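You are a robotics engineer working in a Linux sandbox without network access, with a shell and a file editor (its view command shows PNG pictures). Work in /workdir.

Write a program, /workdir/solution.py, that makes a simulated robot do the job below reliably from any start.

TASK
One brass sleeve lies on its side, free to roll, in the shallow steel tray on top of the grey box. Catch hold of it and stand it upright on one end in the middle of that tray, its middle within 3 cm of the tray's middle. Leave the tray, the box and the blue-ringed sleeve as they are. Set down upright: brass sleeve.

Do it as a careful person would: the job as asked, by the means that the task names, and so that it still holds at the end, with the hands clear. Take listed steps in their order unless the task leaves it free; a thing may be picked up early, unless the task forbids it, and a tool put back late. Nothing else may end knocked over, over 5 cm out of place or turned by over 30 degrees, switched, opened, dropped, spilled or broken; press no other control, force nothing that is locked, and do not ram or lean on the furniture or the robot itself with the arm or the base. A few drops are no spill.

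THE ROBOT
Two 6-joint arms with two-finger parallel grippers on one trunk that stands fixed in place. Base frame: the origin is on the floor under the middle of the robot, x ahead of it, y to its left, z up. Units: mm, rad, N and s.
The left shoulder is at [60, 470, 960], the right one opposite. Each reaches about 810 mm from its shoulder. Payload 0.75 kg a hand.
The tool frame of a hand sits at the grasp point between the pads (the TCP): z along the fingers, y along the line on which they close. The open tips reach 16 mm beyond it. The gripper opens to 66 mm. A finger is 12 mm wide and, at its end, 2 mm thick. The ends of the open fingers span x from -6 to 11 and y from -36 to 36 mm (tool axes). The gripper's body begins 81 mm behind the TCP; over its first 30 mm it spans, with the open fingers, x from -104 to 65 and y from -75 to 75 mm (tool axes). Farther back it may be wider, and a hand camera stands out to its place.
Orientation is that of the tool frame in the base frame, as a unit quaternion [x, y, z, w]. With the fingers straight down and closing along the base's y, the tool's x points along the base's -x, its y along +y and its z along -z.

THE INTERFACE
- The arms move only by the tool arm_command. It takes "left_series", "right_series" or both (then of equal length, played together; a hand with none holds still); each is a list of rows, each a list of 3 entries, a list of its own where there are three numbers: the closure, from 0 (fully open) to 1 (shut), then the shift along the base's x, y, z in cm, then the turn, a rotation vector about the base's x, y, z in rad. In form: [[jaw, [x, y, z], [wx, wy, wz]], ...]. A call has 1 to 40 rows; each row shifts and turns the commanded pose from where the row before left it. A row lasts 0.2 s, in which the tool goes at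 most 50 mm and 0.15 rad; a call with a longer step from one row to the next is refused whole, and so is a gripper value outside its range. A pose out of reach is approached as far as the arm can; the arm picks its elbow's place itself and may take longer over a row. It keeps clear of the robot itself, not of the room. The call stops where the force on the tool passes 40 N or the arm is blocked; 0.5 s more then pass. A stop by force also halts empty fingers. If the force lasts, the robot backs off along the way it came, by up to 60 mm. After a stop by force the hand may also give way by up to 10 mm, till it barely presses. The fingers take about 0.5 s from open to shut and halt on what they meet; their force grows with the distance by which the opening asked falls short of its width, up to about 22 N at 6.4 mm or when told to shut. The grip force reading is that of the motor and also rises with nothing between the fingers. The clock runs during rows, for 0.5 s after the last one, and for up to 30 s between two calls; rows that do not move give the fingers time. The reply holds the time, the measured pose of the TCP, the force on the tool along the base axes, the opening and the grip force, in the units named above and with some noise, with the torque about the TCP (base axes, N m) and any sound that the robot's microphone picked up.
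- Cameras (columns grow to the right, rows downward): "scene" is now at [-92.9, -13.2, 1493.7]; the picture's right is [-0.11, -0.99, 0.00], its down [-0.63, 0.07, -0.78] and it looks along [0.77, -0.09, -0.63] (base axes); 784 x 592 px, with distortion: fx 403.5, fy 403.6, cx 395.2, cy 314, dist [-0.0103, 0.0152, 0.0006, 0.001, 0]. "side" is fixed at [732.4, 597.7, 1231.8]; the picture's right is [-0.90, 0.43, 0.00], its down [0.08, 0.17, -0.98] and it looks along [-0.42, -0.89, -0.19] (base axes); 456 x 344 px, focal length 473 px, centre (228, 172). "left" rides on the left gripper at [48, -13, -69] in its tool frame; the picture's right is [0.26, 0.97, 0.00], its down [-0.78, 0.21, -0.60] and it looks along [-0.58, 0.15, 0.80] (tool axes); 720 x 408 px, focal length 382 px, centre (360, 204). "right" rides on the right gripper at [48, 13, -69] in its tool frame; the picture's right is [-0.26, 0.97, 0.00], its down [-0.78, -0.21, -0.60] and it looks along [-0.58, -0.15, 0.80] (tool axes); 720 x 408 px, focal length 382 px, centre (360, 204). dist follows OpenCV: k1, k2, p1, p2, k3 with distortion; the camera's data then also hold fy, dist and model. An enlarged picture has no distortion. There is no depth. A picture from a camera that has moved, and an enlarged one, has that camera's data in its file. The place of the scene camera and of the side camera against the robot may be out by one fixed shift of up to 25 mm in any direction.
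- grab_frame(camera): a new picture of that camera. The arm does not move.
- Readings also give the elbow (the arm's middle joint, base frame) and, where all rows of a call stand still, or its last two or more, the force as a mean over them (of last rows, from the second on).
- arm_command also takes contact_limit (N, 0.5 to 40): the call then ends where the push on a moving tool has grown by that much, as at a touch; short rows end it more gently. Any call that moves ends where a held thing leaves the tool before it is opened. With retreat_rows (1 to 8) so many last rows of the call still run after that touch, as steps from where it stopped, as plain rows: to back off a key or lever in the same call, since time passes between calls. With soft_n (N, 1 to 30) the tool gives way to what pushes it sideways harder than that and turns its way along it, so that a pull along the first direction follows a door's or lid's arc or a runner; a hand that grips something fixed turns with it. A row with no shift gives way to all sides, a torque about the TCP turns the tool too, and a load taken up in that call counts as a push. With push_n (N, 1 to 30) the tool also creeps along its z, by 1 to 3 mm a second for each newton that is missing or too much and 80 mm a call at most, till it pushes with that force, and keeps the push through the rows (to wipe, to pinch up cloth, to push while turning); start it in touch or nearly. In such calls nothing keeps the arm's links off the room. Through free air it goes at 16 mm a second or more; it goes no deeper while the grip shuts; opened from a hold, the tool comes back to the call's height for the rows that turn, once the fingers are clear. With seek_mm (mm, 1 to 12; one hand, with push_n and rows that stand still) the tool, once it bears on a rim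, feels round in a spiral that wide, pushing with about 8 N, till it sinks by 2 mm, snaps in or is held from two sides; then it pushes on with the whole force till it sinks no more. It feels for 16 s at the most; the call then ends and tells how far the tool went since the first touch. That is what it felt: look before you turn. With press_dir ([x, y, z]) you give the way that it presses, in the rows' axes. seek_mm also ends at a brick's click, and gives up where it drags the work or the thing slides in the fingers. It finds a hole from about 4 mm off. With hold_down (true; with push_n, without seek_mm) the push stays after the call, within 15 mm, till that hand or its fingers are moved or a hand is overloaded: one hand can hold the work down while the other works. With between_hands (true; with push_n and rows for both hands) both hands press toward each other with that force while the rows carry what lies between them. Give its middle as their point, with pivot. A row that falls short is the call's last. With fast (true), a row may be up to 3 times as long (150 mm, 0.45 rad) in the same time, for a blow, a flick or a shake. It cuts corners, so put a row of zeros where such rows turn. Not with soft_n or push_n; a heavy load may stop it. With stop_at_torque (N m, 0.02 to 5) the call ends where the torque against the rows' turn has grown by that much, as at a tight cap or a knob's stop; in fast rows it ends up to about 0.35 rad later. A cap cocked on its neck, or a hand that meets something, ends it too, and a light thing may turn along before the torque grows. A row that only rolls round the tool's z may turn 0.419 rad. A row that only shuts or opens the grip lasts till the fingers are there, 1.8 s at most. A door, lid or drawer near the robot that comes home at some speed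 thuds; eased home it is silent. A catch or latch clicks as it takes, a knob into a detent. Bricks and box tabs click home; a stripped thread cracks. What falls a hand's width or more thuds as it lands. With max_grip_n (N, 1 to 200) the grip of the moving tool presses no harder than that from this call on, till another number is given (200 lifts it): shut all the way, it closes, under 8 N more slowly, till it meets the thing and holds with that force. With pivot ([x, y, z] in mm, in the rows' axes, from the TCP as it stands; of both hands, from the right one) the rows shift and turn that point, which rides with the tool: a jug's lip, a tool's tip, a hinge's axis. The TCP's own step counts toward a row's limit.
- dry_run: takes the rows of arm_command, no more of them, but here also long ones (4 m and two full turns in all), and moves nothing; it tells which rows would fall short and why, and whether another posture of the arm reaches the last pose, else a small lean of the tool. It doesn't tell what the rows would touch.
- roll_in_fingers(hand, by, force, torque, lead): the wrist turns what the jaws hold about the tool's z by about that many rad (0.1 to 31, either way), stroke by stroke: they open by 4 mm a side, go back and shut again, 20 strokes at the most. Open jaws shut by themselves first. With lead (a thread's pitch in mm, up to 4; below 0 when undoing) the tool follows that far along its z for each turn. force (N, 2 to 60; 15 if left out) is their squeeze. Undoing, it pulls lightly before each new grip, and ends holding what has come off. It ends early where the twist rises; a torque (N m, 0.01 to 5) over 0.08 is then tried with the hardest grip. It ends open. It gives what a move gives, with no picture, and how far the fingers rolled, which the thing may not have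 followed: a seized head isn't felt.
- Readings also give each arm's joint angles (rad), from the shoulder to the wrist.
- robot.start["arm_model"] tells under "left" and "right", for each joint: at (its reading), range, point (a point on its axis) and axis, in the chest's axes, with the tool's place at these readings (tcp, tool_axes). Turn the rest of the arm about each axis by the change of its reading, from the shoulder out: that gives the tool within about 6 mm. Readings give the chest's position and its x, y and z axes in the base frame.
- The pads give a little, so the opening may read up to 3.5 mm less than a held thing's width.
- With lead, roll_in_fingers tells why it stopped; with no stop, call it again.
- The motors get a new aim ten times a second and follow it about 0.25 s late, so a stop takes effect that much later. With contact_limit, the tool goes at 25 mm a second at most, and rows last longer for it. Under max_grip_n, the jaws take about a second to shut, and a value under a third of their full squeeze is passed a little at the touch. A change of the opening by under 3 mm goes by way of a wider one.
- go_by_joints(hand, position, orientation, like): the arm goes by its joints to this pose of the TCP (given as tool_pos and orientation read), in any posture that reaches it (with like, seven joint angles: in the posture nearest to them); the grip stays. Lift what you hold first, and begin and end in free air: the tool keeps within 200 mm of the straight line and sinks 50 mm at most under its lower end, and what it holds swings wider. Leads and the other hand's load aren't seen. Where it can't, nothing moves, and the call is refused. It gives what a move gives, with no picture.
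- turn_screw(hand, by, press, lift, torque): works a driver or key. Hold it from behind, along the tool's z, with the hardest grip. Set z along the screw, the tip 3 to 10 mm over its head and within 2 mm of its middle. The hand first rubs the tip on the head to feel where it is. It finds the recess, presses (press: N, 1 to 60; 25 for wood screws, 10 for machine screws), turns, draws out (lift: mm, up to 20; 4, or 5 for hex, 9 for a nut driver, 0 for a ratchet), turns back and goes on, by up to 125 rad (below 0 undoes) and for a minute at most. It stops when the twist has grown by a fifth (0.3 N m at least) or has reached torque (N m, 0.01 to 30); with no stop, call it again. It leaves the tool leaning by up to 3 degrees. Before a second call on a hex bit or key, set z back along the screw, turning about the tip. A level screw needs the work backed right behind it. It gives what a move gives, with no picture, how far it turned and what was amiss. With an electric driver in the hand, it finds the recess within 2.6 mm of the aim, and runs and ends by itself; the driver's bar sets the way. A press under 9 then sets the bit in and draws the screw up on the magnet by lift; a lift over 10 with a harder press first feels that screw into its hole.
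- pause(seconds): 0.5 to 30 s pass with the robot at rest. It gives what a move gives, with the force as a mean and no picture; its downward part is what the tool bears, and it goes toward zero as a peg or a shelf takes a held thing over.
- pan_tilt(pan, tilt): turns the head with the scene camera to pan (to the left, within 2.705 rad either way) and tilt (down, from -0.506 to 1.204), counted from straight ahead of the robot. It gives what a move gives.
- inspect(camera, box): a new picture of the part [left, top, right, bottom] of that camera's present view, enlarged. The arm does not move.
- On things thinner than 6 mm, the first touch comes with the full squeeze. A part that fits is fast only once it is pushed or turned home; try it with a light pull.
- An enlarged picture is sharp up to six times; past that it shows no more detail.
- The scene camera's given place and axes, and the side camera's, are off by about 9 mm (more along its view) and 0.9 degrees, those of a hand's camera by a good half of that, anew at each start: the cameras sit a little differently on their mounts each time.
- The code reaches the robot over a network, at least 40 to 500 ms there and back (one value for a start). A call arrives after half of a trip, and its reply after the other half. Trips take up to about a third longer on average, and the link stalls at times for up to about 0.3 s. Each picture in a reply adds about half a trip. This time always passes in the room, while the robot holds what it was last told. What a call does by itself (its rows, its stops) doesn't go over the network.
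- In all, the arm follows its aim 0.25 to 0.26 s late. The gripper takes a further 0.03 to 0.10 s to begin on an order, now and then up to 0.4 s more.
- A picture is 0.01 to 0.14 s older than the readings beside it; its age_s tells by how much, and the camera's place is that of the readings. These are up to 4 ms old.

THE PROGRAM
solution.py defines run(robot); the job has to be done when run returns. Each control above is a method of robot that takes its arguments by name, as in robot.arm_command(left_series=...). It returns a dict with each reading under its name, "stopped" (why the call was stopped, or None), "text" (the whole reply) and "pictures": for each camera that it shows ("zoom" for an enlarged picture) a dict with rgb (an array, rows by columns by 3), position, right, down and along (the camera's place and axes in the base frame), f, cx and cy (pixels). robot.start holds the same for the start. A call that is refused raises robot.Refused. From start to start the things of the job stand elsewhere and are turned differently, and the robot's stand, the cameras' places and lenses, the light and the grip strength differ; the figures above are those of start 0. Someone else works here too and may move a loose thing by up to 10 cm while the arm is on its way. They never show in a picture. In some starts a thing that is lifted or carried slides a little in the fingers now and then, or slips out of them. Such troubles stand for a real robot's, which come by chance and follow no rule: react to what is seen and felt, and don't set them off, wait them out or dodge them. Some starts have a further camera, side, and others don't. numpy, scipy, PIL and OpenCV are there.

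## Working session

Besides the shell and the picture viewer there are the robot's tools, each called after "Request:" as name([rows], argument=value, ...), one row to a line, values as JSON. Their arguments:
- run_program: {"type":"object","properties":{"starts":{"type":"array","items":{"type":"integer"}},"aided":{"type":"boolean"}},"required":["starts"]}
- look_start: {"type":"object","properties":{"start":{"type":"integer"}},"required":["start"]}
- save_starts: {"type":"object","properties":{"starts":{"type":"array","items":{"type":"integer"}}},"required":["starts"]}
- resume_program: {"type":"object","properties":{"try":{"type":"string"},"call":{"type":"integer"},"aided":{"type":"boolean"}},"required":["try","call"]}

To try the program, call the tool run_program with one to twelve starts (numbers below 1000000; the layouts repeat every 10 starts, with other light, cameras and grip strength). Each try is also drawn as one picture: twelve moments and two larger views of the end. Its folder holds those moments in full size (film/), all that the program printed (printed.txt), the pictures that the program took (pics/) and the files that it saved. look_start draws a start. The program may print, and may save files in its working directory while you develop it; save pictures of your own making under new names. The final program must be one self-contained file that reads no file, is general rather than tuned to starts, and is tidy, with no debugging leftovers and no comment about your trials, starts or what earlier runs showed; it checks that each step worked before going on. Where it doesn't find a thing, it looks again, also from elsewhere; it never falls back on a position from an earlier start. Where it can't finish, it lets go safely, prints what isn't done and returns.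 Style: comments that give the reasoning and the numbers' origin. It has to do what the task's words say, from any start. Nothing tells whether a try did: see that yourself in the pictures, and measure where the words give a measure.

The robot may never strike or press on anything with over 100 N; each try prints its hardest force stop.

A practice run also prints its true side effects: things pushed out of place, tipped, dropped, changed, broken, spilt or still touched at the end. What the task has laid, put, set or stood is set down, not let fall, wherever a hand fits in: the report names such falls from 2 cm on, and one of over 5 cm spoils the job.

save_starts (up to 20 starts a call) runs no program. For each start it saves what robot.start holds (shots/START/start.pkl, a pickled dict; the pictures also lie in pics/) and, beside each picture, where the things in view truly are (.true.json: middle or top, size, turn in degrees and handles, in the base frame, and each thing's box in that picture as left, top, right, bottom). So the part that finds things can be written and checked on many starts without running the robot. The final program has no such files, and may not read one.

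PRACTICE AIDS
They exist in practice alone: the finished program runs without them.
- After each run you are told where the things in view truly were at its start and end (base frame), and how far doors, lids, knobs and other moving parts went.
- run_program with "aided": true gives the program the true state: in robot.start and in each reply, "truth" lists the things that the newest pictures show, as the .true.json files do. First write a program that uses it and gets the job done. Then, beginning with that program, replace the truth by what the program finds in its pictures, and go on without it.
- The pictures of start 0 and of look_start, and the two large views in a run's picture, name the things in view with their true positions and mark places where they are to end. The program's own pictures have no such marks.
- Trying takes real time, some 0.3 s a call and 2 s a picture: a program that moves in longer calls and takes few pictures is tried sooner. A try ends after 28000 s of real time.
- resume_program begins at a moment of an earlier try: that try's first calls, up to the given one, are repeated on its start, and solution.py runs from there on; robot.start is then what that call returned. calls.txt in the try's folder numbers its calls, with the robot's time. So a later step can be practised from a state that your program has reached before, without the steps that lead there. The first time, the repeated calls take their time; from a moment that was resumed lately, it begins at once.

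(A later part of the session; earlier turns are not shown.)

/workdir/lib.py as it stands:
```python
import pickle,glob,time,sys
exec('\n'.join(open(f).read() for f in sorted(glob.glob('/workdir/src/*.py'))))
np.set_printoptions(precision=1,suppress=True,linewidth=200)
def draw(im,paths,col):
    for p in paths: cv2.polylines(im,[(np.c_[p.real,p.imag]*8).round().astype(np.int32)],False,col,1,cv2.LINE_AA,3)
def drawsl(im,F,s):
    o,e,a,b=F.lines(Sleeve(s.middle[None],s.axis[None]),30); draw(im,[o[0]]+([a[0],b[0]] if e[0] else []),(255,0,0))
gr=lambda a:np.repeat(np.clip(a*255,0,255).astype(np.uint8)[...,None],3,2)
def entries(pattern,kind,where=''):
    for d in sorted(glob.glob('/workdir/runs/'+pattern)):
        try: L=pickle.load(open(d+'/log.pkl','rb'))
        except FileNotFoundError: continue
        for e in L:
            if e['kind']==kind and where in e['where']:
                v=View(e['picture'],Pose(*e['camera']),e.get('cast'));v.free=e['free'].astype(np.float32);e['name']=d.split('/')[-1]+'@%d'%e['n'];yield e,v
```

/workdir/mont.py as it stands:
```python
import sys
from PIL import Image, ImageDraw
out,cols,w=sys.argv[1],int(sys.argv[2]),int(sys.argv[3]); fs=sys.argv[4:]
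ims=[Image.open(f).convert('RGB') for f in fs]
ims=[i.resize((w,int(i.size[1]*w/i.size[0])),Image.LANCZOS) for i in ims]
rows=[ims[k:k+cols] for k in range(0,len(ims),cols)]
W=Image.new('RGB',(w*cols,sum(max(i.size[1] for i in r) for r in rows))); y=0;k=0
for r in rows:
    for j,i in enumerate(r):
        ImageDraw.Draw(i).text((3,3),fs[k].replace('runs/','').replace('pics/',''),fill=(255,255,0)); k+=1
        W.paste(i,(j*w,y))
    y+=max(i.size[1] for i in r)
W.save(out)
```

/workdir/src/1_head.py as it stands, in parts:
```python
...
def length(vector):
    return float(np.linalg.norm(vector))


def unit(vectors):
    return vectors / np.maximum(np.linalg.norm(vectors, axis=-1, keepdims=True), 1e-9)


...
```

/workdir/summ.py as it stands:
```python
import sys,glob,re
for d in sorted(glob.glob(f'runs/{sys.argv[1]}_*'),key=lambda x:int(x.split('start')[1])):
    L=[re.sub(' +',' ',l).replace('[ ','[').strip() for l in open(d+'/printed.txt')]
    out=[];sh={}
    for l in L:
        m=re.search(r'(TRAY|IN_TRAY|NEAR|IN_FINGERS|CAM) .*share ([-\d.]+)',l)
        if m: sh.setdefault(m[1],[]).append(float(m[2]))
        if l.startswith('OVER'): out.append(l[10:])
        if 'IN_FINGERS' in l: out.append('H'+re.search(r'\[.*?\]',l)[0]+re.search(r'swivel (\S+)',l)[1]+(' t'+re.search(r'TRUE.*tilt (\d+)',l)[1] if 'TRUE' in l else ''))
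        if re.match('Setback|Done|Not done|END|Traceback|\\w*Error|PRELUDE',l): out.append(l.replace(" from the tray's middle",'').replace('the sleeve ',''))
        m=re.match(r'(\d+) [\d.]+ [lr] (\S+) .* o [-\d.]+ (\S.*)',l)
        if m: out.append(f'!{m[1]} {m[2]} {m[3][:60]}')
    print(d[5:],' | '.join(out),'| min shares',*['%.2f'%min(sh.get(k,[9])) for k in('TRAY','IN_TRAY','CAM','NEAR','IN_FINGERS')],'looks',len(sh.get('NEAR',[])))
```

Request:
run_program(starts=[9,19,1,2,4,5,6,7,16,22,23,24], aided=true)

```text
start 9: the program ran to its end; ended at 81 s after 51 calls; force stops 0; side effects: none; picture: runs/012_start9/film.png
truly, at the start (base frame, mm): brass sleeve middle [515.0, 22.0, 1010.0], turned -90.0 degrees; blank tray top [570.0, 22.0, 983.0], turned -90.0 degrees; steel tray middle [570.0, 22.0, 990.0], turned -90.0 degrees; box lid middle [570.0, 22.0, 967.0], turned 0.0 degrees; shipping box middle [570.0, 22.0, 911.0], turned 0.0 degrees
truly, at the end (base frame, mm): brass sleeve middle [567.0, 27.0, 1017.0], turned 44.0 degrees; blank tray top [570.0, 22.0, 983.0], turned -90.0 degrees; steel tray middle [570.0, 22.0, 990.0], turned -90.0 degrees; box lid middle [570.0, 22.0, 967.0], turned 0.0 degrees
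truly, parts that move: parts scale tare button slides from 0 (shut) to 2 (open) mm: -0 at the start, -0 to -0 on the way, -0 at the end; slide back button slides from 0 (shut) to 4 (open) mm: -0 at the start, -0 to -0 on the way, -0 at the end; slide out button slides from 0 (shut) to 4 (open) mm: -0 at the start, -0 to -0 on the way, -0 at the end; ram back button slides from 0 (shut) to 4 (open) mm: -0 at the start, -0 to -0 on the way, -0 at the end
[ 211.1 -331.5   70.6] turn [-0.2 -0.1 -0.4] share 0.11 1.2s
    @50 TRAY [ 507.5  197.5 1064.5] err [-62.5 175.5  81.5] turn [-0.2 -0.3  0.2] share 0.25 1.3s
    @51 TRAY [585.6   7.4 968.7] err [ 15.6 -14.6 -14.3] turn [-0.4 -0.2 -0.2] share 0.42 1.2s
    @51 IN_TRAY [ 581.6   12.8 1002.2] tilt 0 yaw -58 rel [-3.9  5.2 33.5] relerr [-0.9  0.2 -0.5] share 0.51 TRUE [-3.  5. 34.] tilt 0 err [ 14.6 -14.2 -14.8] 0.9s
Done: the sleeve stands 6 mm from the tray's middle.
END [-3.  5. 34.] tilt 0.0

start 19: the program ran to its end; ended at 86 s after 54 calls; force stops 0; side effects: none; picture: runs/012_start19/film.png
truly, at the start (base frame, mm): brass sleeve middle [515.0, 22.0, 1010.0], turned -90.0 degrees; blank tray top [570.0, 22.0, 983.0], turned -90.0 degrees; steel tray middle [570.0, 22.0, 990.0], turned -90.0 degrees; box lid middle [570.0, 22.0, 967.0], turned 0.0 degrees; shipping box middle [570.0, 22.0, 911.0], turned 0.0 degrees
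truly, at the end (base frame, mm): brass sleeve middle [570.0, 25.0, 1017.0], turned 35.0 degrees; blank tray top [570.0, 22.0, 983.0], turned -90.0 degrees; steel tray middle [570.0, 22.0, 990.0], turned -90.0 degrees; box lid middle [570.0, 22.0, 967.0], turned 0.0 degrees
truly, parts that move: parts scale tare button slides from 0 (shut) to 2 (open) mm: -0 at the start, -0 to -0 on the way, -0 at the end; slide back button slides from 0 (shut) to 4 (open) mm: -0 at the start, -0 to -0 on the way, -0 at the end; slide out button slides from 0 (shut) to 4 (open) mm: -0 at the start, -0 to -0 on the way, -0 at the end
  83.8 l withdraw/park          [ 271.2  295.8 1149.5] miss [1.2 5.8 9.5] q [0.726 -0.265 1.553 -0.051 1.820 0.782] lead [ -2 -13  17  -1  -1   6] F17 o 65.9 
    @54 TRAY [581.5   8.3 973.7] err [ 11.5 -13.7  -9.3] turn [ 0.1  0.3 -0.5] share 0.57 1.2s
    @54 IN_TRAY [ 582.2   10.9 1007.2] tilt 0 yaw -22 rel [ 0.5  2.6 33.5] relerr [ 0.5 -0.4 -0.5] share 0.55 TRUE [ 0.  3. 34.] tilt 0 err [ 12.2 -14.1  -9.8] 0.7s
Done: the sleeve stands 3 mm from the tray's middle.
END [ 0.  3. 34.] tilt 0.0

start 1: the program ran to its end; ended at 66 s after 36 calls; force stops 0; side effects: none; picture: runs/012_start1/film.png
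truly, at the start (base frame, mm): brass sleeve middle [434.0, 0.0, 1010.0], turned -90.0 degrees; blank tray top [489.0, 0.0, 983.0], turned -90.0 degrees; steel tray middle [489.0, 0.0, 990.0], turned -90.0 degrees; box lid middle [489.0, 0.0, 967.0], turned 0.0 degrees; shipping box middle [489.0, 0.0, 911.0], turned 0.0 degrees
truly, at the end (base frame, mm): brass sleeve middle [487.0, 2.0, 1017.0], turned 78.0 degrees; blank tray top [489.0, 0.0, 983.0], turned -90.0 degrees; steel tray middle [489.0, 0.0, 990.0], turned -90.0 degrees; box lid middle [489.0, 0.0, 967.0], turned 0.0 degrees; shipping box middle [489.0, 0.0, 911.0], turned 0.0 degrees
truly, parts that move: parts scale tare button slides from 0 (shut) to 2 (open) mm: -0 at the start, -0 to -0 on the way, -0 at the end
1 
 33  64.0 l withdraw/park          [ 266.9  290.5 1152.8] miss [-3.1  0.5 12.8] q [0.723 -0.265 1.541 -0.012 1.826 0.730] lead [-5 -6  3 -2  5 -1] F11 o 66.1 
    @36 TRAY [476.3 -14.9 960.5] err [-12.7 -14.9 -22.5] turn [ 0.2  0.6 -0.4] share 0.64 1.4s
    @36 IN_TRAY [475.9 -13.5 994. ] tilt 1 yaw -23 rel [-0.8  1.6 33.5] relerr [ 1.2 -0.4 -0.5] share 0.52 TRUE [-2.  2. 34.] tilt 0 err [-11.1 -15.5 -23. ] 0.7s
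Done: the sleeve stands 2 mm from the tray's middle.
END [-2.  2. 34.] tilt 0.0

start 2: the program ran to its end; ended at 87 s after 53 calls; force stops 0; side effects: none; picture: runs/012_start2/film.png
truly, at the start (base frame, mm): brass sleeve middle [465.0, 6.0, 1010.0], turned -90.0 degrees; blank tray top [520.0, 6.0, 983.0], turned -90.0 degrees; steel tray middle [520.0, 6.0, 990.0], turned -90.0 degrees; box lid middle [520.0, 6.0, 967.0], turned 0.0 degrees; shipping box middle [520.0, 6.0, 911.0], turned 0.0 degrees
truly, at the end (base frame, mm): brass sleeve middle [515.0, 6.0, 1017.0], turned 101.0 degrees; blank tray top [520.0, 6.0, 983.0], turned -90.0 degrees; steel tray middle [520.0, 6.0, 990.0], turned -90.0 degrees; box lid middle [520.0, 6.0, 967.0], turned 0.0 degrees; shipping box middle [520.0, 6.0, 911.0], turned 0.0 degrees
truly, parts that move: parts scale tare button slides from 0 (shut) to 2 (open) mm: -0 at the start, -0 to -0 on the way, -0 at the end; slide back button slides from 0 (shut) to 4 (open) mm: -0 at the start, -0 to -0 on the way, -0 at the end
 84.5 r withdraw/park          [ 268.1 -291.  1156. ] miss [-1.9 -1.1 16. ] q [0.635 -0.253 1.522 0.108 1.847 0.695] lead [  7 -10  21  -2  -8   0] F18 o 66.0 
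    @53 TRAY [534.2  -9.4 976.3] err [ 14.2 -15.4  -6.7] turn [ 0.   0.2 -0.9] share 0.61 1.2s
    @53 IN_TRAY [ 530.7   -9.2 1009.8] tilt 0 yaw -6 rel [-3.5  0.1 33.5] relerr [ 1.5  0.1 -0.5] share 0.57 TRUE [-5.  0. 34.] tilt 0 err [ 15.7 -15.2  -7.2] 0.9s
Done: the sleeve stands 4 mm from the tray's middle.
END [-5.  0. 34.] tilt 0.0

start 4: the program ran to its end; ended at 76 s after 43 calls; force stops 0; side effects: none; picture: runs/012_start4/film.png
truly, at the start (base frame, mm): brass sleeve middle [490.0, 0.0, 1010.0], turned -90.0 degrees; blank tray top [545.0, 0.0, 983.0], turned -90.0 degrees; steel tray middle [545.0, 0.0, 990.0], turned -90.0 degrees; box lid middle [545.0, 0.0, 967.0], turned 0.0 degrees; shipping box middle [545.0, 0.0, 911.0], turned 0.0 degrees
truly, at the end (base frame, mm): brass sleeve middle [543.0, 1.0, 1017.0], turned 72.0 degrees; blank tray top [545.0, 0.0, 983.0], turned -90.0 degrees; steel tray middle [545.0, 0.0, 990.0], turned -90.0 degrees; box lid middle [545.0, 0.0, 967.0], turned 0.0 degrees
truly, parts that move: parts scale tare button slides from 0 (shut) to 2 (open) mm: -0 at the start, -0 to -0 on the way, -0 at the end; slide back button slides from 0 (shut) to 4 (open) mm: -0 at the start, -0 to -0 on the way, -0 at the end; slide out button slides from 0 (shut) to 4 (open) mm: -0 at the start, -0 to -0 on the way, -0 at the end; cycle start button slides from 0 (shut) to 4 (open) mm: -0 at the start, -0 to -0 on the way, -0 at the end; ram back button slides from 0 (shut) to 4 (open) mm: -0 at the start, -0 to -0 on the way, -0 at the end

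 40  73.5 l withdraw/park          [ 266.9  293.  1151.7] miss [-3.1  3.  11.7] q [0.710 -0.251 1.531 -0.002 1.854 0.745] lead [  2 -15  24  -6 -10  -2] F14 o 66.1 
    @43 TRAY [555.9   8.1 980.7] err [10.9  8.1 -2.3] turn [ 0.8 -0.8  0.3] share 0.60 1.3s
    @43 IN_TRAY [ 553.3    9.1 1014.2] tilt 1 yaw 46 rel [-2.2  1.4 33.5] relerr [-0.2  0.4 -0.5] share 0.53 TRUE [-2.  1. 34.] tilt 0 err [10.3  8.1 -2.8] 1.0s
Done: the sleeve stands 3 mm from the tray's middle.
END [-2.  1. 34.] tilt 0.0

start 5: the program ran to its end; ended at 70 s after 40 calls; force stops 0; side effects: none; picture: runs/012_start5/film.png
truly, at the start (base frame, mm): brass sleeve middle [515.0, 33.0, 1010.0], turned -90.0 degrees; blank tray top [570.0, 33.0, 983.0], turned -90.0 degrees; steel tray middle [570.0, 33.0, 990.0], turned -90.0 degrees; box lid middle [570.0, 33.0, 967.0], turned 0.0 degrees; shipping box middle [570.0, 33.0, 911.0], turned 0.0 degrees
truly, at the end (base frame, mm): brass sleeve middle [568.0, 33.0, 1017.0], turned 68.0 degrees; blank tray top [570.0, 33.0, 983.0], turned -90.0 degrees; steel tray middle [570.0, 33.0, 990.0], turned -90.0 degrees; box lid middle [570.0, 33.0, 967.0], turned 0.0 degrees
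truly, parts that move: parts scale tare button slides from 0 (shut) to 2 (open) mm: -0 at the start, -0 to -0 on the way, -0 at the end; slide back button slides from 0 (shut) to 4 (open) mm: -0 at the start, -0 to -0 on the way, -0 at the end
.5 
 37  68.2 l withdraw/park          [ 268.6  293.  1154.7] miss [-1.4  3.  14.7] q [0.702 -0.293 1.562 0.003 1.789 0.763] lead [ 5 -8  8  1 -1  4] F12 o 65.5 
    @40 TRAY [559.7  18.7 960.1] err [-10.3 -14.3 -22.9] turn [-1.  -0.1 -0.8] share 0.46 1.4s
    @40 IN_TRAY [557.3  19.2 993.6] tilt 1 yaw -83 rel [-2.4 -0.2 33.5] relerr [-0.4 -0.2 -0.5] share 0.56 TRUE [-2.  0. 34.] tilt 0 err [-10.7 -13.8 -23.4] 0.9s
Done: the sleeve stands 2 mm from the tray's middle.
END [-2.  0. 34.] tilt 0.0

start 6: the program ran to its end; ended at 73 s after 44 calls; force stops 0; side effects: none; picture: runs/012_start6/film.png
truly, at the start (base frame, mm): brass sleeve middle [465.0, 63.0, 1010.0], turned -90.0 degrees; blank tray top [520.0, 63.0, 983.0], turned -90.0 degrees; steel tray middle [520.0, 63.0, 990.0], turned -90.0 degrees; box lid middle [520.0, 63.0, 967.0], turned 0.0 degrees; shipping box middle [520.0, 63.0, 911.0], turned 0.0 degrees
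truly, at the end (base frame, mm): brass sleeve middle [515.0, 61.0, 1017.0], turned 78.0 degrees; blank tray top [520.0, 63.0, 983.0], turned -90.0 degrees; steel tray middle [520.0, 63.0, 990.0], turned -90.0 degrees; box lid middle [520.0, 63.0, 967.0], turned 0.0 degrees; shipping box middle [520.0, 63.0, 911.0], turned 0.0 degrees
truly, parts that move: parts scale tare button slides from 0 (shut) to 2 (open) mm: -0 at the start, -0 to -0 on the way, -0 at the end; slide back button slides from 0 (shut) to 4 (open) mm: -0 at the start, -0 to -0 on the way, -0 at the end
0.9 l withdraw/park          [ 266.1  287.9 1155.5] miss [-3.9 -2.1 15.6] q [0.798 -0.243 1.513 -0.106 1.859 0.738] lead [-12 -14  15   1  -3  -8] F14 o 66.0 
    @44 TRAY [516.9  39.7 970. ] err [ -3.1 -23.3 -13. ] turn [ 0.4  0.1 -0.4] share 0.55 1.4s
    @44 IN_TRAY [ 511.7   38.1 1003.5] tilt 0 yaw -70 rel [-5.2 -1.4 33.5] relerr [-0.2  0.6 -0.5] share 0.50 TRUE [-5. -2. 34.] tilt 0 err [ -3.3 -22.9 -13.5] 1.1s
Done: the sleeve stands 5 mm from the tray's middle.
END [-5. -2. 34.] tilt 0.0

start 7: the program ran to its end; ended at 66 s after 41 calls; force stops 0; side effects: none; picture: runs/012_start7/film.png
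truly, at the start (base frame, mm): brass sleeve middle [415.0, 69.0, 1010.0], turned -90.0 degrees; blank tray top [470.0, 69.0, 983.0], turned -90.0 degrees; steel tray middle [470.0, 69.0, 990.0], turned -90.0 degrees; box lid middle [470.0, 69.0, 967.0], turned 0.0 degrees; shipping box middle [470.0, 69.0, 911.0], turned 0.0 degrees; parts scale tare button middle [629.0, -96.0, 869.0], slid to -0.0 (shut 0.0, open 2.0)
truly, at the end (base frame, mm): brass sleeve middle [467.0, 72.0, 1017.0], turned 79.0 degrees; blank tray top [470.0, 69.0, 983.0], turned -90.0 degrees; steel tray middle [470.0, 69.0, 990.0], turned -90.0 degrees; box lid middle [470.0, 69.0, 967.0], turned 0.0 degrees; shipping box middle [470.0, 69.0, 911.0], turned 0.0 degrees
truly, parts that move: parts scale tare button slides from 0 (shut) to 2 (open) mm: -0 at the start, -0 to -0 on the way, -0 at the end; slide back button slides from 0 (shut) to 4 (open) mm: -0 at the start, -0 to -0 on the way, -0 at the end; slide out button slides from 0 (shut) to 4 (open) mm: -0 at the start, -0 to -0 on the way, -0 at the end
  64.4 l withdraw/park          [ 267.5  290.  1151.9] miss [-2.5  0.  11.9] q [0.806 -0.271 1.555 -0.129 1.813 0.742] lead [ -4 -13   5   0   4   2] F13 o 65.7 
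    @41 TRAY [448.8  65.4 969.1] err [-21.2  -3.6 -13.9] turn [0.1 0.2 0.2] share 0.67 1.2s
    @41 IN_TRAY [ 447.7   68.1 1002.6] tilt 0 yaw -24 rel [-1.3  2.7 33.5] relerr [ 1.7 -0.3 -0.5] share 0.53 TRUE [-3.  3. 34.] tilt 0 err [-19.3  -3.9 -14.4] 0.8s
Done: the sleeve stands 3 mm from the tray's middle.
END [-3.  3. 34.] tilt 0.0

start 16: the program ran to its end; ended at 77 s after 47 calls; force stops 0; side effects: none; picture: runs/012_start16/film.png
truly, at the start (base frame, mm): brass sleeve middle [465.0, 63.0, 1010.0], turned -90.0 degrees; blank tray top [520.0, 63.0, 983.0], turned -90.0 degrees; steel tray middle [520.0, 63.0, 990.0], turned -90.0 degrees; box lid middle [520.0, 63.0, 967.0], turned 0.0 degrees; shipping box middle [520.0, 63.0, 911.0], turned 0.0 degrees
truly, at the end (base frame, mm): brass sleeve middle [515.0, 58.0, 1017.0], turned 74.0 degrees; blank tray top [520.0, 63.0, 983.0], turned -90.0 degrees; steel tray middle [520.0, 63.0, 990.0], turned -90.0 degrees; box lid middle [520.0, 63.0, 967.0], turned 0.0 degrees; shipping box middle [520.0, 63.0, 911.0], turned 0.0 degrees
truly, parts that move: parts scale tare button slides from 0 (shut) to 2 (open) mm: -0 at the start, -0 to -0 on the way, -0 at the end; slide back button slides from 0 (shut) to 4 (open) mm: -0 at the start, -0 to -0 on the way, -0 at the end
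4.8 l withdraw/park          [ 267.6  291.3 1150. ] miss [-2.4  1.3 10. ] q [0.810 -0.234 1.527 -0.143 1.868 0.745] lead [ -7 -13  17   3  -2   2] F16 o 66.1 
    @47 TRAY [522.3  52.4 972.5] err [  2.3 -10.6 -10.5] turn [-0.3 -0.3  0.1] share 0.60 1.5s
    @47 IN_TRAY [ 517.4   48.1 1006. ] tilt 0 yaw -47 rel [-4.7 -4.5 33.5] relerr [ 0.3  0.5 -0.5] share 0.49 TRUE [-5. -5. 34.] tilt 0 err [  2.4  -9.9 -11. ] 1.0s
Done: the sleeve stands 7 mm from the tray's middle.
END [-5. -5. 34.] tilt 0.0

start 22: the program ran to its end; ended at 68 s after 45 calls; force stops 0; side effects: none; picture: runs/012_start22/film.png
truly, at the start (base frame, mm): brass sleeve middle [465.0, 6.0, 1010.0], turned -90.0 degrees; blank tray top [520.0, 6.0, 983.0], turned -90.0 degrees; steel tray middle [520.0, 6.0, 990.0], turned -90.0 degrees; box lid middle [520.0, 6.0, 967.0], turned 0.0 degrees; shipping box middle [520.0, 6.0, 911.0], turned 0.0 degrees
truly, at the end (base frame, mm): brass sleeve middle [516.0, 7.0, 1017.0], turned 98.0 degrees; blank tray top [520.0, 6.0, 983.0], turned -90.0 degrees; steel tray middle [520.0, 6.0, 990.0], turned -90.0 degrees; box lid middle [520.0, 6.0, 967.0], turned 0.0 degrees; shipping box middle [520.0, 6.0, 911.0], turned 0.0 degrees
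truly, parts that move: parts scale tare button slides from 0 (shut) to 2 (open) mm: -0 at the start, -0 to -0 on the way, -0 at the end; slide back button slides from 0 (shut) to 4 (open) mm: -0 at the start, -0 to -0 on the way, -0 at the end
 
 42  67.1 r withdraw/park          [ 267.6 -291.9 1155.5] miss [-2.4 -2.  15.5] q [0.634 -0.255 1.525 0.106 1.850 0.703] lead [11 -3  0 -5  5  2] F16 o 66.0 
    @45 TRAY [526.3  -9.4 978.8] err [  6.3 -15.4  -4.2] turn [ 0.  -0.   0.5] share 0.57 1.2s
    @45 IN_TRAY [ 521.4   -8.3 1012.3] tilt 0 yaw 25 rel [-4.9  1.2 33.5] relerr [-0.9  0.2 -0.5] share 0.53 TRUE [-4.  1. 34.] tilt 0 err [  5.4 -15.3  -4.7] 0.8s
Done: the sleeve stands 5 mm from the tray's middle.
END [-4.  1. 34.] tilt 0.0

start 23: the program ran to its end; ended at 74 s after 43 calls; force stops 0; side effects: none; picture: runs/012_start23/film.png
truly, at the start (base frame, mm): brass sleeve middle [465.0, -34.0, 1010.0], turned -90.0 degrees; blank tray top [520.0, -34.0, 983.0], turned -90.0 degrees; steel tray middle [520.0, -34.0, 990.0], turned -90.0 degrees; box lid middle [520.0, -34.0, 967.0], turned 0.0 degrees; shipping box middle [520.0, -34.0, 911.0], turned 0.0 degrees
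truly, at the end (base frame, mm): brass sleeve middle [518.0, -42.0, 1017.0], turned 103.0 degrees; blank tray top [520.0, -34.0, 983.0], turned -90.0 degrees; steel tray middle [520.0, -34.0, 990.0], turned -90.0 degrees; box lid middle [520.0, -34.0, 967.0], turned 0.0 degrees; shipping box middle [520.0, -34.0, 911.0], turned 0.0 degrees
truly, parts that move: parts scale tare button slides from 0 (shut) to 2 (open) mm: -0 at the start, -0 to -0 on the way, -0 at the end; slide back button slides from 0 (shut) to 4 (open) mm: -0 at the start, -0 to -0 on the way, -0 at the end; slide out button slides from 0 (shut) to 4 (open) mm: -0 at the start, -0 to -0 on the way, -0 at the end
0  71.9 r withdraw/park          [ 269.  -289.7 1156.6] miss [-1.1  0.3 16.6] q [0.611 -0.269 1.539 0.145 1.817 0.691] lead [  6 -20  20  -9  -1   0] F15 o 65.9 
    @43 TRAY [502.  -25.1 977.8] err [-18.    8.9  -5.2] turn [0.7 0.5 0.4] share 0.66 1.3s
    @43 IN_TRAY [ 501.5  -33.7 1011.2] tilt 1 yaw -54 rel [-0.8 -8.2 33.5] relerr [ 1.2 -0.2 -0.5] share 0.53 TRUE [-2. -8. 34.] tilt 0 err [-16.5   8.3  -5.8] 0.9s
Done: the sleeve stands 8 mm from the tray's middle.
END [-2. -8. 34.] tilt 0.0

start 24: the program ran to its end; ended at 83 s after 50 calls; force stops 0; side effects: none; picture: runs/012_start24/film.png
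truly, at the start (base frame, mm): brass sleeve middle [490.0, 0.0, 1010.0], turned -90.0 degrees; blank tray top [545.0, 0.0, 983.0], turned -90.0 degrees; steel tray middle [545.0, 0.0, 990.0], turned -90.0 degrees; box lid middle [545.0, 0.0, 967.0], turned 0.0 degrees; shipping box middle [545.0, 0.0, 911.0], turned 0.0 degrees
truly, at the end (base frame, mm): brass sleeve middle [544.0, 6.0, 1017.0], turned 72.0 degrees; blank tray top [545.0, 0.0, 983.0], turned -90.0 degrees; steel tray middle [545.0, 0.0, 990.0], turned -90.0 degrees; box lid middle [545.0, 0.0, 967.0], turned 0.0 degrees
truly, parts that move: parts scale tare button slides from 0 (shut) to 2 (open) mm: -0 at the start, -0 to -0 on the way, -0 at the end; slide back button slides from 0 (shut) to 4 (open) mm: -0 at the start, -0 to -0 on the way, -0 at the end; slide out button slides from 0 (shut) to 4 (open) mm: -0 at the start, -0 to -0 on the way, -0 at the end; cycle start button slides from 0 (shut) to 4 (open) mm: -0 at the start, -0 to -0 on the way, -0 at the end
80.9 l withdraw/park          [ 269.4  293.1 1153.4] miss [-0.6  3.1 13.4] q [0.721 -0.260 1.534 -0.028 1.834 0.726] lead [  4 -14  30  -5 -10   1] F13 o 66.1 
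    @50 TRAY [542.4  21.4 968.2] err [ -2.6  21.4 -14.8] turn [ 0.6 -0.4  0.9] share 0.50 1.4s
    @50 IN_TRAY [ 541.4   27.4 1001.7] tilt 1 yaw 60 rel [-0.8  6.5 33.5] relerr [ 0.2  0.5 -0.5] share 0.53 TRUE [-1.  6. 34.] tilt 0 err [ -2.6  21.4 -15.3] 0.9s
Done: the sleeve stands 7 mm from the tray's middle.
END [-1.  6. 34.] tilt 0.0
```

```bash
cd /workdir && python summ.py 012; grep -h "TRAY\|Setb" runs/012_start9/printed.txt | cut -c1-150
```

```text
012_start1 err [0.9 4.2 -5.2] skew [-0.4 0.7 -0.7] | H[7.7 0.1 8.7]47 t90 | H[8.2 0.1 8.7]49 t0 | Done: stands 2 mm. | END [-2. 2. 34.] tilt 0.0 | min shares 0.56 0.52 0.64 0.62 0.52 looks 4
012_start2 err [5.3 -14.9 -20.8] skew [-4.7 -3.3 1.8] | H[7.6 -0.3 7.2]49 t90 | H[8.2 -0.1 6.2]70 t19 | H[8.4 -0.2 6.2]70 t7 | Done: stands 4 mm. | END [-5. 0. 34.] tilt 0.0 | min shares 0.61 0.52 0.66 0.56 0.55 looks 7
012_start4 err [3.7 7.4 -8.4] skew [-0.2 -0.4 -1.3] | H[8.1 0.3 6.1]48 t90 | H[8.6 0.3 5.6]61 t12 | H[8.5 0.3 5.7]61 t1 | Done: stands 3 mm. | END [-2. 1. 34.] tilt 0.0 | min shares 0.60 0.50 0.62 0.55 0.58 looks 4
012_start5 err [3.3 1.7 -2.4] skew [2.5 1.9 -3.6] | H[9.3 0. 7.8]48 t89 | H[9.6 0.1 7.4]47 t4 | Done: stands 2 mm. | END [-2. 0. 34.] tilt 0.0 | min shares 0.46 0.50 0.65 0.56 0.44 looks 4
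012_start6 err [0.2 -3.4 -3.2] skew [-5.1 3. 1.4] | H[7. -0.1 7.5]48 t90 | H[7.4 -0.1 7.4]46 t2 | Done: stands 5 mm. | END [-5. -2. 34.] tilt 0.0 | min shares 0.49 0.50 0.65 0.61 0.53 looks 5
012_start7 err [2.2 -0.3 -0.9] skew [-4.6 5.4 1.5] | H[7.9 0.2 6.8]47 t90 | H[7.7 0.2 6.7]47 t5 | Done: stands 3 mm. | END [-3. 3. 34.] tilt 0.0 | min shares 0.49 0.53 0.62 0.59 0.50 looks 4
012_start9 err [3.3 4. -3.7] skew [-0.6 0.7 -1.7] | H[9.7 0.3 5.5]50 t89 | H[24.7 0.4 1.6]44 t5 | H[24. 0.5 0.8]44 t9 | Done: stands 6 mm. | END [-3. 5. 34.] tilt 0.0 | min shares 0.11 0.26 0.52 0.55 0.38 looks 5
012_start16 err [0.3 -5.8 -2.9] skew [-6.8 3.3 1.7] | H[6. -0. 7.8]47 t90 | H[6.2 -0. 8.1]46 t2 | Done: stands 7 mm. | END [-5. -5. 34.] tilt 0.0 | min shares 0.55 0.49 0.67 0.60 0.50 looks 5
012_start19 err [3.8 2.9 -1.8] skew [-0.1 0.5 -2. ] | H[8.6 -0.2 6.4]51 t89 | H[8.7 -0.3 6.6]50 t3 | Done: stands 3 mm. | END [0. 3. 34.] tilt 0.0 | min shares 0.57 0.51 0.58 0.44 0.47 looks 8
012_start22 err [2.7 -10.5 -20.9] skew [-3.9 -3.4 2.9] | H[8.8 -0.3 4.8]48 t89 | H[8. -0.3 3.5]68 t19 | H[8.1 -0.3 3.6]68 t7 | Done: stands 5 mm. | END [-4. 1. 34.] tilt 0.0 | min shares 0.49 0.49 0.44 0.53 0.44 looks 5
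012_start23 err [2. -15.7 -17.1] skew [-6.8 -3.6 2.7] | H[5.2 -0.2 8.2]49 t90 | H[5.6 -0.2 8.6]48 t2 | Done: stands 8 mm. | END [-2. -8. 34.] tilt 0.0 | min shares 0.62 0.53 0.51 0.62 0.64 looks 5
012_start24 err [3.8 7.9 -9.7] skew [-0.3 0.7 0.1] | H[6.9 0. 9.3]48 t90 | H[7.1 0.1 9.3]46 t5 | Done: stands 7 mm. | END [-1. 6. 34.] tilt 0.0 | min shares 0.47 0.52 0.56 0.59 0.55 looks 5
    @5 TRAY [586.    5.9 969.5] err [ 16.  -16.1 -13.5] turn [-0.2 -0.1 -0.3] share 0.44 1.2s
    @5 IN_TRAY [529.8   6.2 996.1] tilt 90 yaw -0 rel [-56.1  -0.   26.7] relerr [-1.1 -0.  -0.3] share 0.49 TRUE [-55.   0.  27.] tilt 90 err [ 14.8 
    @7 TRAY [576.7  30.9 980.3] err [ 6.7  8.9 -2.7] turn [ 0.6 -0.7  1.5] share 0.50 1.0s
    @45 TRAY [ 587.2  207.9 1018.6] err [ 17.2 185.9  35.6] turn [0.  0.6 0.1] share 0.25 1.3s
    @46 TRAY [695.   27.1 873.9] err [ 125.     5.1 -109.1] turn [-0.3  0.2 -0.1] share 0.45 1.1s
    @46 IN_TRAY [725.7  19.6 907.4] tilt 0 yaw 58 rel [30.6 -7.6 33.5] relerr [ 33.6 -12.6  -0.5] share 0.26 TRUE [-3.  5. 34.] tilt 0 err [ 158.7   -
    @47 TRAY [ 781.1 -309.5 1053.6] err [ 211.1 -331.5   70.6] turn [-0.2 -0.1 -0.4] share 0.11 1.2s
    @50 TRAY [ 507.5  197.5 1064.5] err [-62.5 175.5  81.5] turn [-0.2 -0.3  0.2] share 0.25 1.3s
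    @51 TRAY [585.6   7.4 968.7] err [ 15.6 -14.6 -14.3] turn [-0.4 -0.2 -0.2] share 0.42 1.2s
    @51 IN_TRAY [ 581.6   12.8 1002.2] tilt 0 yaw -58 rel [-3.9  5.2 33.5] relerr [-0.9  0.2 -0.5] share 0.51 TRUE [-3.  5. 34.] tilt 0 err [ 14.6 -14
```

View /workdir/runs/012_start9/film.png

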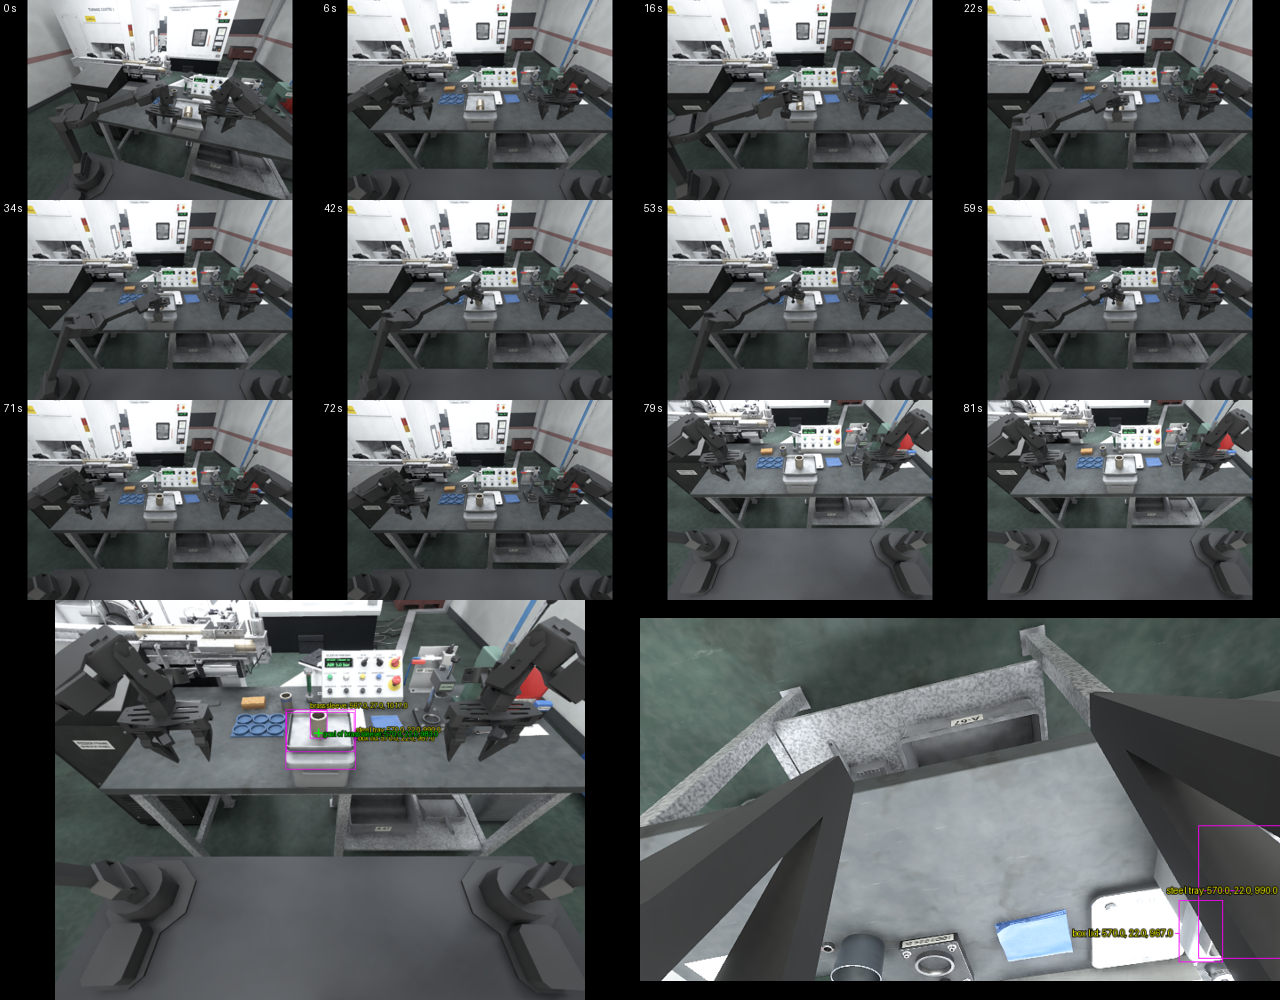

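```bash
cd /workdir && ls runs/012_start9/pics | tail -12; python mont.py pics/m.png 3 500 runs/012_start9/fit_005.jpg runs/012_start9/fit_045.jpg runs/012_start9/fit_046.jpg runs/012_start9/fit_047.jpg runs/012_start9/fit_050.jpg runs/012_start9/fit_051.jpg; cat t_blob.py | head -30
```

```text
056_zoom.json
056_zoom.png
057_zoom.json
057_zoom.png
058_zoom.json
058_zoom.png
061_scene.json
061_scene.png
062_zoom.json
062_zoom.png
063_zoom.json
063_zoom.png
import pickle,glob,json
exec(open('src/1_head.py').read()+open('src/2_vision.py').read())
np.set_printoptions(precision=0,suppress=True,linewidth=200)
FARTHEST=1200
for d in sorted(glob.glob('shots/*'),key=lambda x:int(x.split('/')[1])):
    st=pickle.load(open(d+'/start.pkl','rb'));p=st['pictures']['scene'];v=View(p,camera_pose(p))
    T=json.load(open(glob.glob(d+'/pics/*scene*.true.json')[0]))
    T=T if isinstance(T,list) else [x for x in T.values() if isinstance(x,list)][0]
    c=np.array([t for t in T if t['name']=='brass sleeve'][0]['centre'])
    P=brass_patches(v)
    print(d,len(P),[(k,round(length(x-v.camera.place)-length(c-v.camera.place))) for k,x in enumerate(P) if unit(x-v.camera.place)@unit(c-v.camera.place)>.998],*P[:5])
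```

View /workdir/pics/m.png

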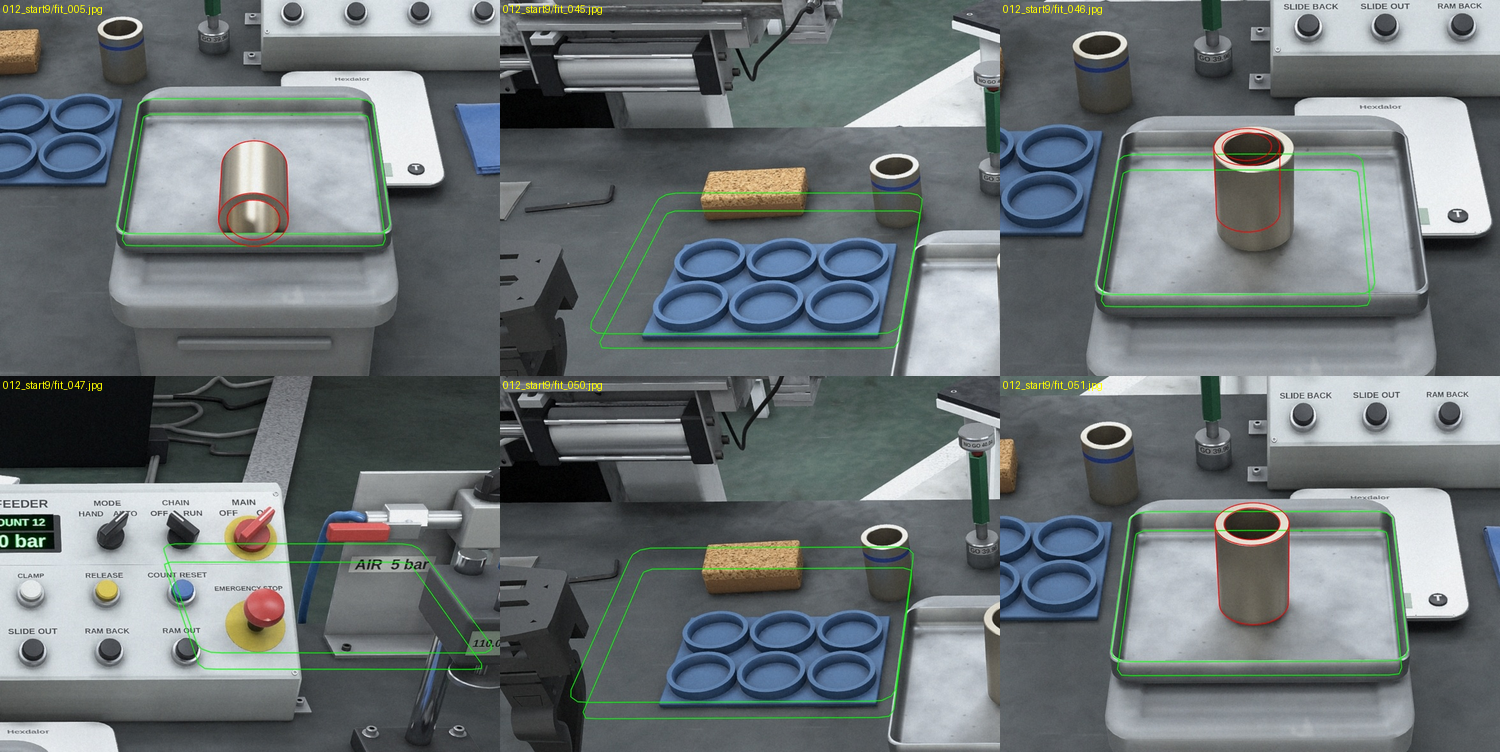

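```bash
cd /workdir && cat > t_dep.py <<'E'
from lib import *
R={0:[],1:[]}
for e,v in entries('0[01]*','tray','survey'):
    t=e['truth'].get('brass sleeve')
    if not t: continue
    c=np.array(t['centre'])-v.camera.place; a=e['arg'][1][0]-v.camera.place
    if unit(c)@unit(a)>0.995: R[int(t['tilt']<45)].append(round(length(c)/length(a),2))
for k in R: print(k,sorted(R[k]))
E
python t_dep.py; python t_blob.py | cut -c1-40 | paste - - - -; nproc
```

```text
shots/0 11 [(1, -47)] [ 475. -200. 1370.	shots/1 11 [(1, -50)] [ 417. -150. 1368.	shots/2 7 [(1, -21)] [ 491. -184. 1384.]	shots/3 11 [(1, 3)] [ 494. -177. 1380.] 
shots/4 10 [(1, 72)] [ 488. -156. 1379.]	shots/5 20 [(1, -3)] [ 518. -220. 1373.]	shots/6 15 [(1, -30)] [ 385. -171. 1368.	shots/7 15 [(1, -54)] [ 431. -186. 1368.
shots/8 9 [(1, 5)] [ 578. -178. 1361.] [	shots/9 9 [(1, 15)] [ 522. -171. 1372.] 	shots/10 15 [(1, 28)] [ 484. -185. 1370.	shots/11 11 [(1, -44)] [ 444. -159. 1372
shots/12 14 [(1, 28)] [ 443. -174. 1368.	shots/13 16 [(1, 82)] [ 497. -198. 1372.	shots/14 12 [(1, 8)] [ 442. -184. 1377.]	shots/15 14 [(0, -25)] [ 488.   26. 1016
shots/16 15 [(0, -14)] [ 453.   50. 1016	shots/17 5 [(1, -1)] [ 445. -145. 1346.]	shots/18 16 [(1, -2)] [ 470. -154. 1372.	shots/19 17 [(2, 0)] [ 539. -227. 1366.]
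shots/20 18 [(1, -61)] [ 506. -224. 1370	shots/21 9 [(0, -33)] [ 396.   -0. 1017.	shots/22 14 [(1, 27)] [ 555. -202. 1372.	shots/23 13 [(1, 120)] [ 473. -187. 1369
shots/24 15 [(1, 35)] [ 535. -188. 1382.	shots/25 15 [(1, 5)] [ 552. -229. 1364.]	shots/26 15 [(0, -4)] [ 456.   50. 1006.	shots/27 16 [(0, -7)] [ 407.   68. 1011.
shots/28 7 [(1, -31)] [ 431. -134. 1382.	shots/29 15 [(1, -20)] [ 438. -142. 1384	shots/30 12 [(1, 1)] [ 467. -173. 1378.]	shots/31 8 [(1, 56)] [ 614. -173. 1359.]
shots/32 14 [(0, 52)] [513.  -9. 985.] [	shots/33 10 [(1, -5)] [ 369. -159. 1373.	shots/34 18 [(2, -58)] [ 391. -172. 1377	shots/35 21 [(1, 10)] [ 571. -229. 1374.
shots/36 17 [(1, 64)] [ 489. -185. 1365.	shots/37 14 [(1, -31)] [ 428. -169. 1379	shots/38 11 [(0, 7)] [ 524.   65. 1007.]	shots/39 16 [(1, 67)] [ 572. -195. 1377.
2Traceback (most recent call last):
  File "/workdir/t_dep.py", line 3, in <module>
    for e,v in entries('0[01]*','tray','survey'):
               ~~~~~~~^^^^^^^^^^^^^^^^^^^^^^^^^^
  File "/workdir/lib.py", line 14, in entries
    if e['kind']==kind and where in e['where']:
       ~^^^^^^^^
TypeError: tuple indices must be integers or slices, not str
```

```bash
cd /workdir && sed -i "s/'0\[01\]\*'/'01*'/" t_dep.py && python t_dep.py
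```

```text
0 [0.94, 0.94, 0.94, 0.94, 0.94, 0.94, 0.94, 0.94, 0.94, 0.94, 0.94, 0.95, 0.97, 0.97, 0.98, 0.98, 0.98, 0.98, 0.98, 0.98, 0.98, 0.98, 0.98, 0.98, 0.98, 0.98, 0.99, 0.99, 0.99, 1.0, 1.0, 1.0, 1.01, 1.02, 1.03, 1.03, 1.03, 1.04, 1.05, 1.08]
1 [0.81, 0.85, 0.87, 0.88, 0.91, 0.91, 0.91, 0.92, 0.92, 0.93, 0.93, 0.93, 0.93, 0.94, 0.94, 0.94, 0.95, 0.95, 0.96, 0.96, 0.97, 0.98, 0.98, 0.98, 1.0]
```

```bash
cd /workdir && sed 's/  */ /g' runs/012_start9/printed.txt | sed 's/ q \[.*lead \[[^]]*\]//' | cut -c1-190 | sed -n 17,52p; cd runs/012_start9; python ../../mont.py ../../pics/m.png 3 520 $(ls fit_02* fit_03* | tail -3)
```

```text
 14 27.8 l take/settle [ 508.1 24.9 1006.4] miss [ 2.7 -0.4 1. ] F9 o 65.9 
 15 28.9 l take/settle [ 507. 24.8 1006.3] miss [ 1.6 -0.5 0.9] F5 o 65.9 
 @16 NEAR [ 517.2 25. 1007.2] tilt 89 yaw -1 tool [ 8.4 -0.2 5.8] drift [1.3 0.1 2.6] share 0.63 TRUE [-55. 0. 27.] tilt 90 err [ 2.2 3. -2.8] 0.4s
 @17 NEAR [ 517.2 24.9 1007.3] tilt 89 yaw -1 tool [ 8.5 -0.1 5.7] drift [-0. -0.1 0.1] share 0.63 TRUE [-55. 0. 27.] tilt 90 err [ 2.2 2.9 -2.7] 0.4s
 18 32.4 l take/set_jaws [ 506.3 25.4 1004.3] miss [-0.8 0.6 -2.1] F6 o 52.8 
 19 34.1 l carry/settle [ 508.8 25.8 1015.9] miss [ -2.5 0.4 -19.7] F31 o 52.6 
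 20 35.5 l carry/settle [ 511.5 25.4 1037.5] miss [0.2 0. 1.9] F37 o 52.6 
 @21 IN_FINGERS [9.7 0.3 5.5] tilt 89 yaw -0 swivel 50 share 0.67 TRUE [-49. 0. 61.] tilt 89 err [ 1.4 3.3 -4.6] 0.6s
 STAND [ 574.5 24.3 1049.5] heading -41 slope 40 tilt 0 stretch 0.939 0.0s
 22 42.1 l carry [ 577.2 25.3 1038.4] miss [ 2.6 1. -11.2] F15 o 48.6 
 23 43.4 l carry/settle [ 575.6 25.8 1044. ] miss [ 1.1 1.5 -5.5] F17 o 48.6 
 24 44.4 l carry/settle [ 574. 23.8 1048.5] miss [-0.5 -0.6 -1. ] F19 o 48.6 
 @25 IN_FINGERS [24.7 0.4 1.6] tilt 6 yaw -31 swivel 44 share 0.38 TRUE [-10. 12. 47.] tilt 5 err [ 3.4 -0. -1.4] 0.5s
 STAND [ 583.9 16.7 1059. ] heading -41 slope 38 tilt 8 stretch 0.956 0.0s
 26 46.5 l carry [ 580.8 18.8 1075. ] miss [-3.1 2.1 15.9] F23 o 48.6 
 27 47.7 l carry/settle [ 583.7 15.2 1066.8] miss [-0.1 -1.6 7.8] F3 o 48.6 
 28 48.8 l carry/settle [ 584.1 16.9 1057.7] miss [ 0.3 0. -1.4] F9 o 48.6 
 @29 IN_FINGERS [24. 0.5 0.8] tilt 10 yaw -38 swivel 44 share 0.43 TRUE [ 0. 3. 57.] tilt 9 err [ 4. 0.9 -2.1] 0.5s
 STAND [ 583.7 17.1 1058.4] heading -41 slope 36 tilt 10 stretch 0.947 0.0s
 30 50.7 l set_down [ 584.2 16.6 1054.1] miss [ 0. -0.2 0.4] F8 o 48.6 
 31 52.0 l set_down [ 583.4 16.8 1048.1] miss [-0.7 -0. -1.9] F9 o 48.6 
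 32 53.2 l set_down [ 584.5 17.4 1044.4] miss [0.4 0.6 0.3] F9 o 48.6 
 33 54.5 l set_down [ 585.2 17.1 1040.1] miss [ 1. 0.3 -0.3] F6 o 48.6 
 34 55.7 l set_down [ 586.3 16.6 1038.6] miss [ 2.2 -0.3 2.6] F24 o 48.6 
 35 56.9 l set_down [ 584.1 17.5 1035.6] miss [-0. 0.6 1. ] F1 o 48.6 
 36 58.1 l set_down [ 584.5 17.3 1035.4] miss [0.4 0.4 3.8] F13 o 48.6 
 37 59.4 l set_down [ 585.2 16.2 1035.1] miss [ 1.1 -0.6 3.7] F29 o 48.5 
 38 60.6 l set_down [ 584.6 16.8 1035.6] miss [ 0.5 -0.1 4.5] F33 o 48.5 
 39 63.7 l set_down/set_jaws [ 584.3 15.8 1034.9] miss [-0.4 -0.9 -0.7] F18 o 65.9 
 40 65.1 l withdraw [ 580.9 16.8 1044.8] miss [ -3.3 1. -15.1] F23 o 65.9 
 41 67.8 l withdraw [ 544.3 49.4 1099.5] miss [ 5.7 -4. -7.4] F26 o 65.9 
 42 71.2 l withdraw/park [ 270.3 295.6 1149.6] miss [0.3 5.6 9.6] F16 o 65.9 
 @45 TRAY [ 587.2 207.9 1018.6] err [ 17.2 185.9 35.6] turn [0. 0.6 0.1] share 0.25 1.3s
 @46 TRAY [695. 27.1 873.9] err [ 125. 5.1 -109.1] turn [-0.3 0.2 -0.1] share 0.45 1.1s
 @46 IN_TRAY [725.7 19.6 907.4] tilt 0 yaw 58 rel [30.6 -7.6 33.5] relerr [ 33.6 -12.6 -0.5] share 0.26 TRUE [-3. 5. 34.] tilt 0 err [ 158.7 -7.4 -109.6] 0.9s
 @47 TRAY [ 781.1 -309.5 1053.6] err [ 211.1 -331.5 70.6] turn [-0.2 -0.1 -0.4] share 0.11 1.2sls: cannot access 'fit_03*': No such file or directory
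```

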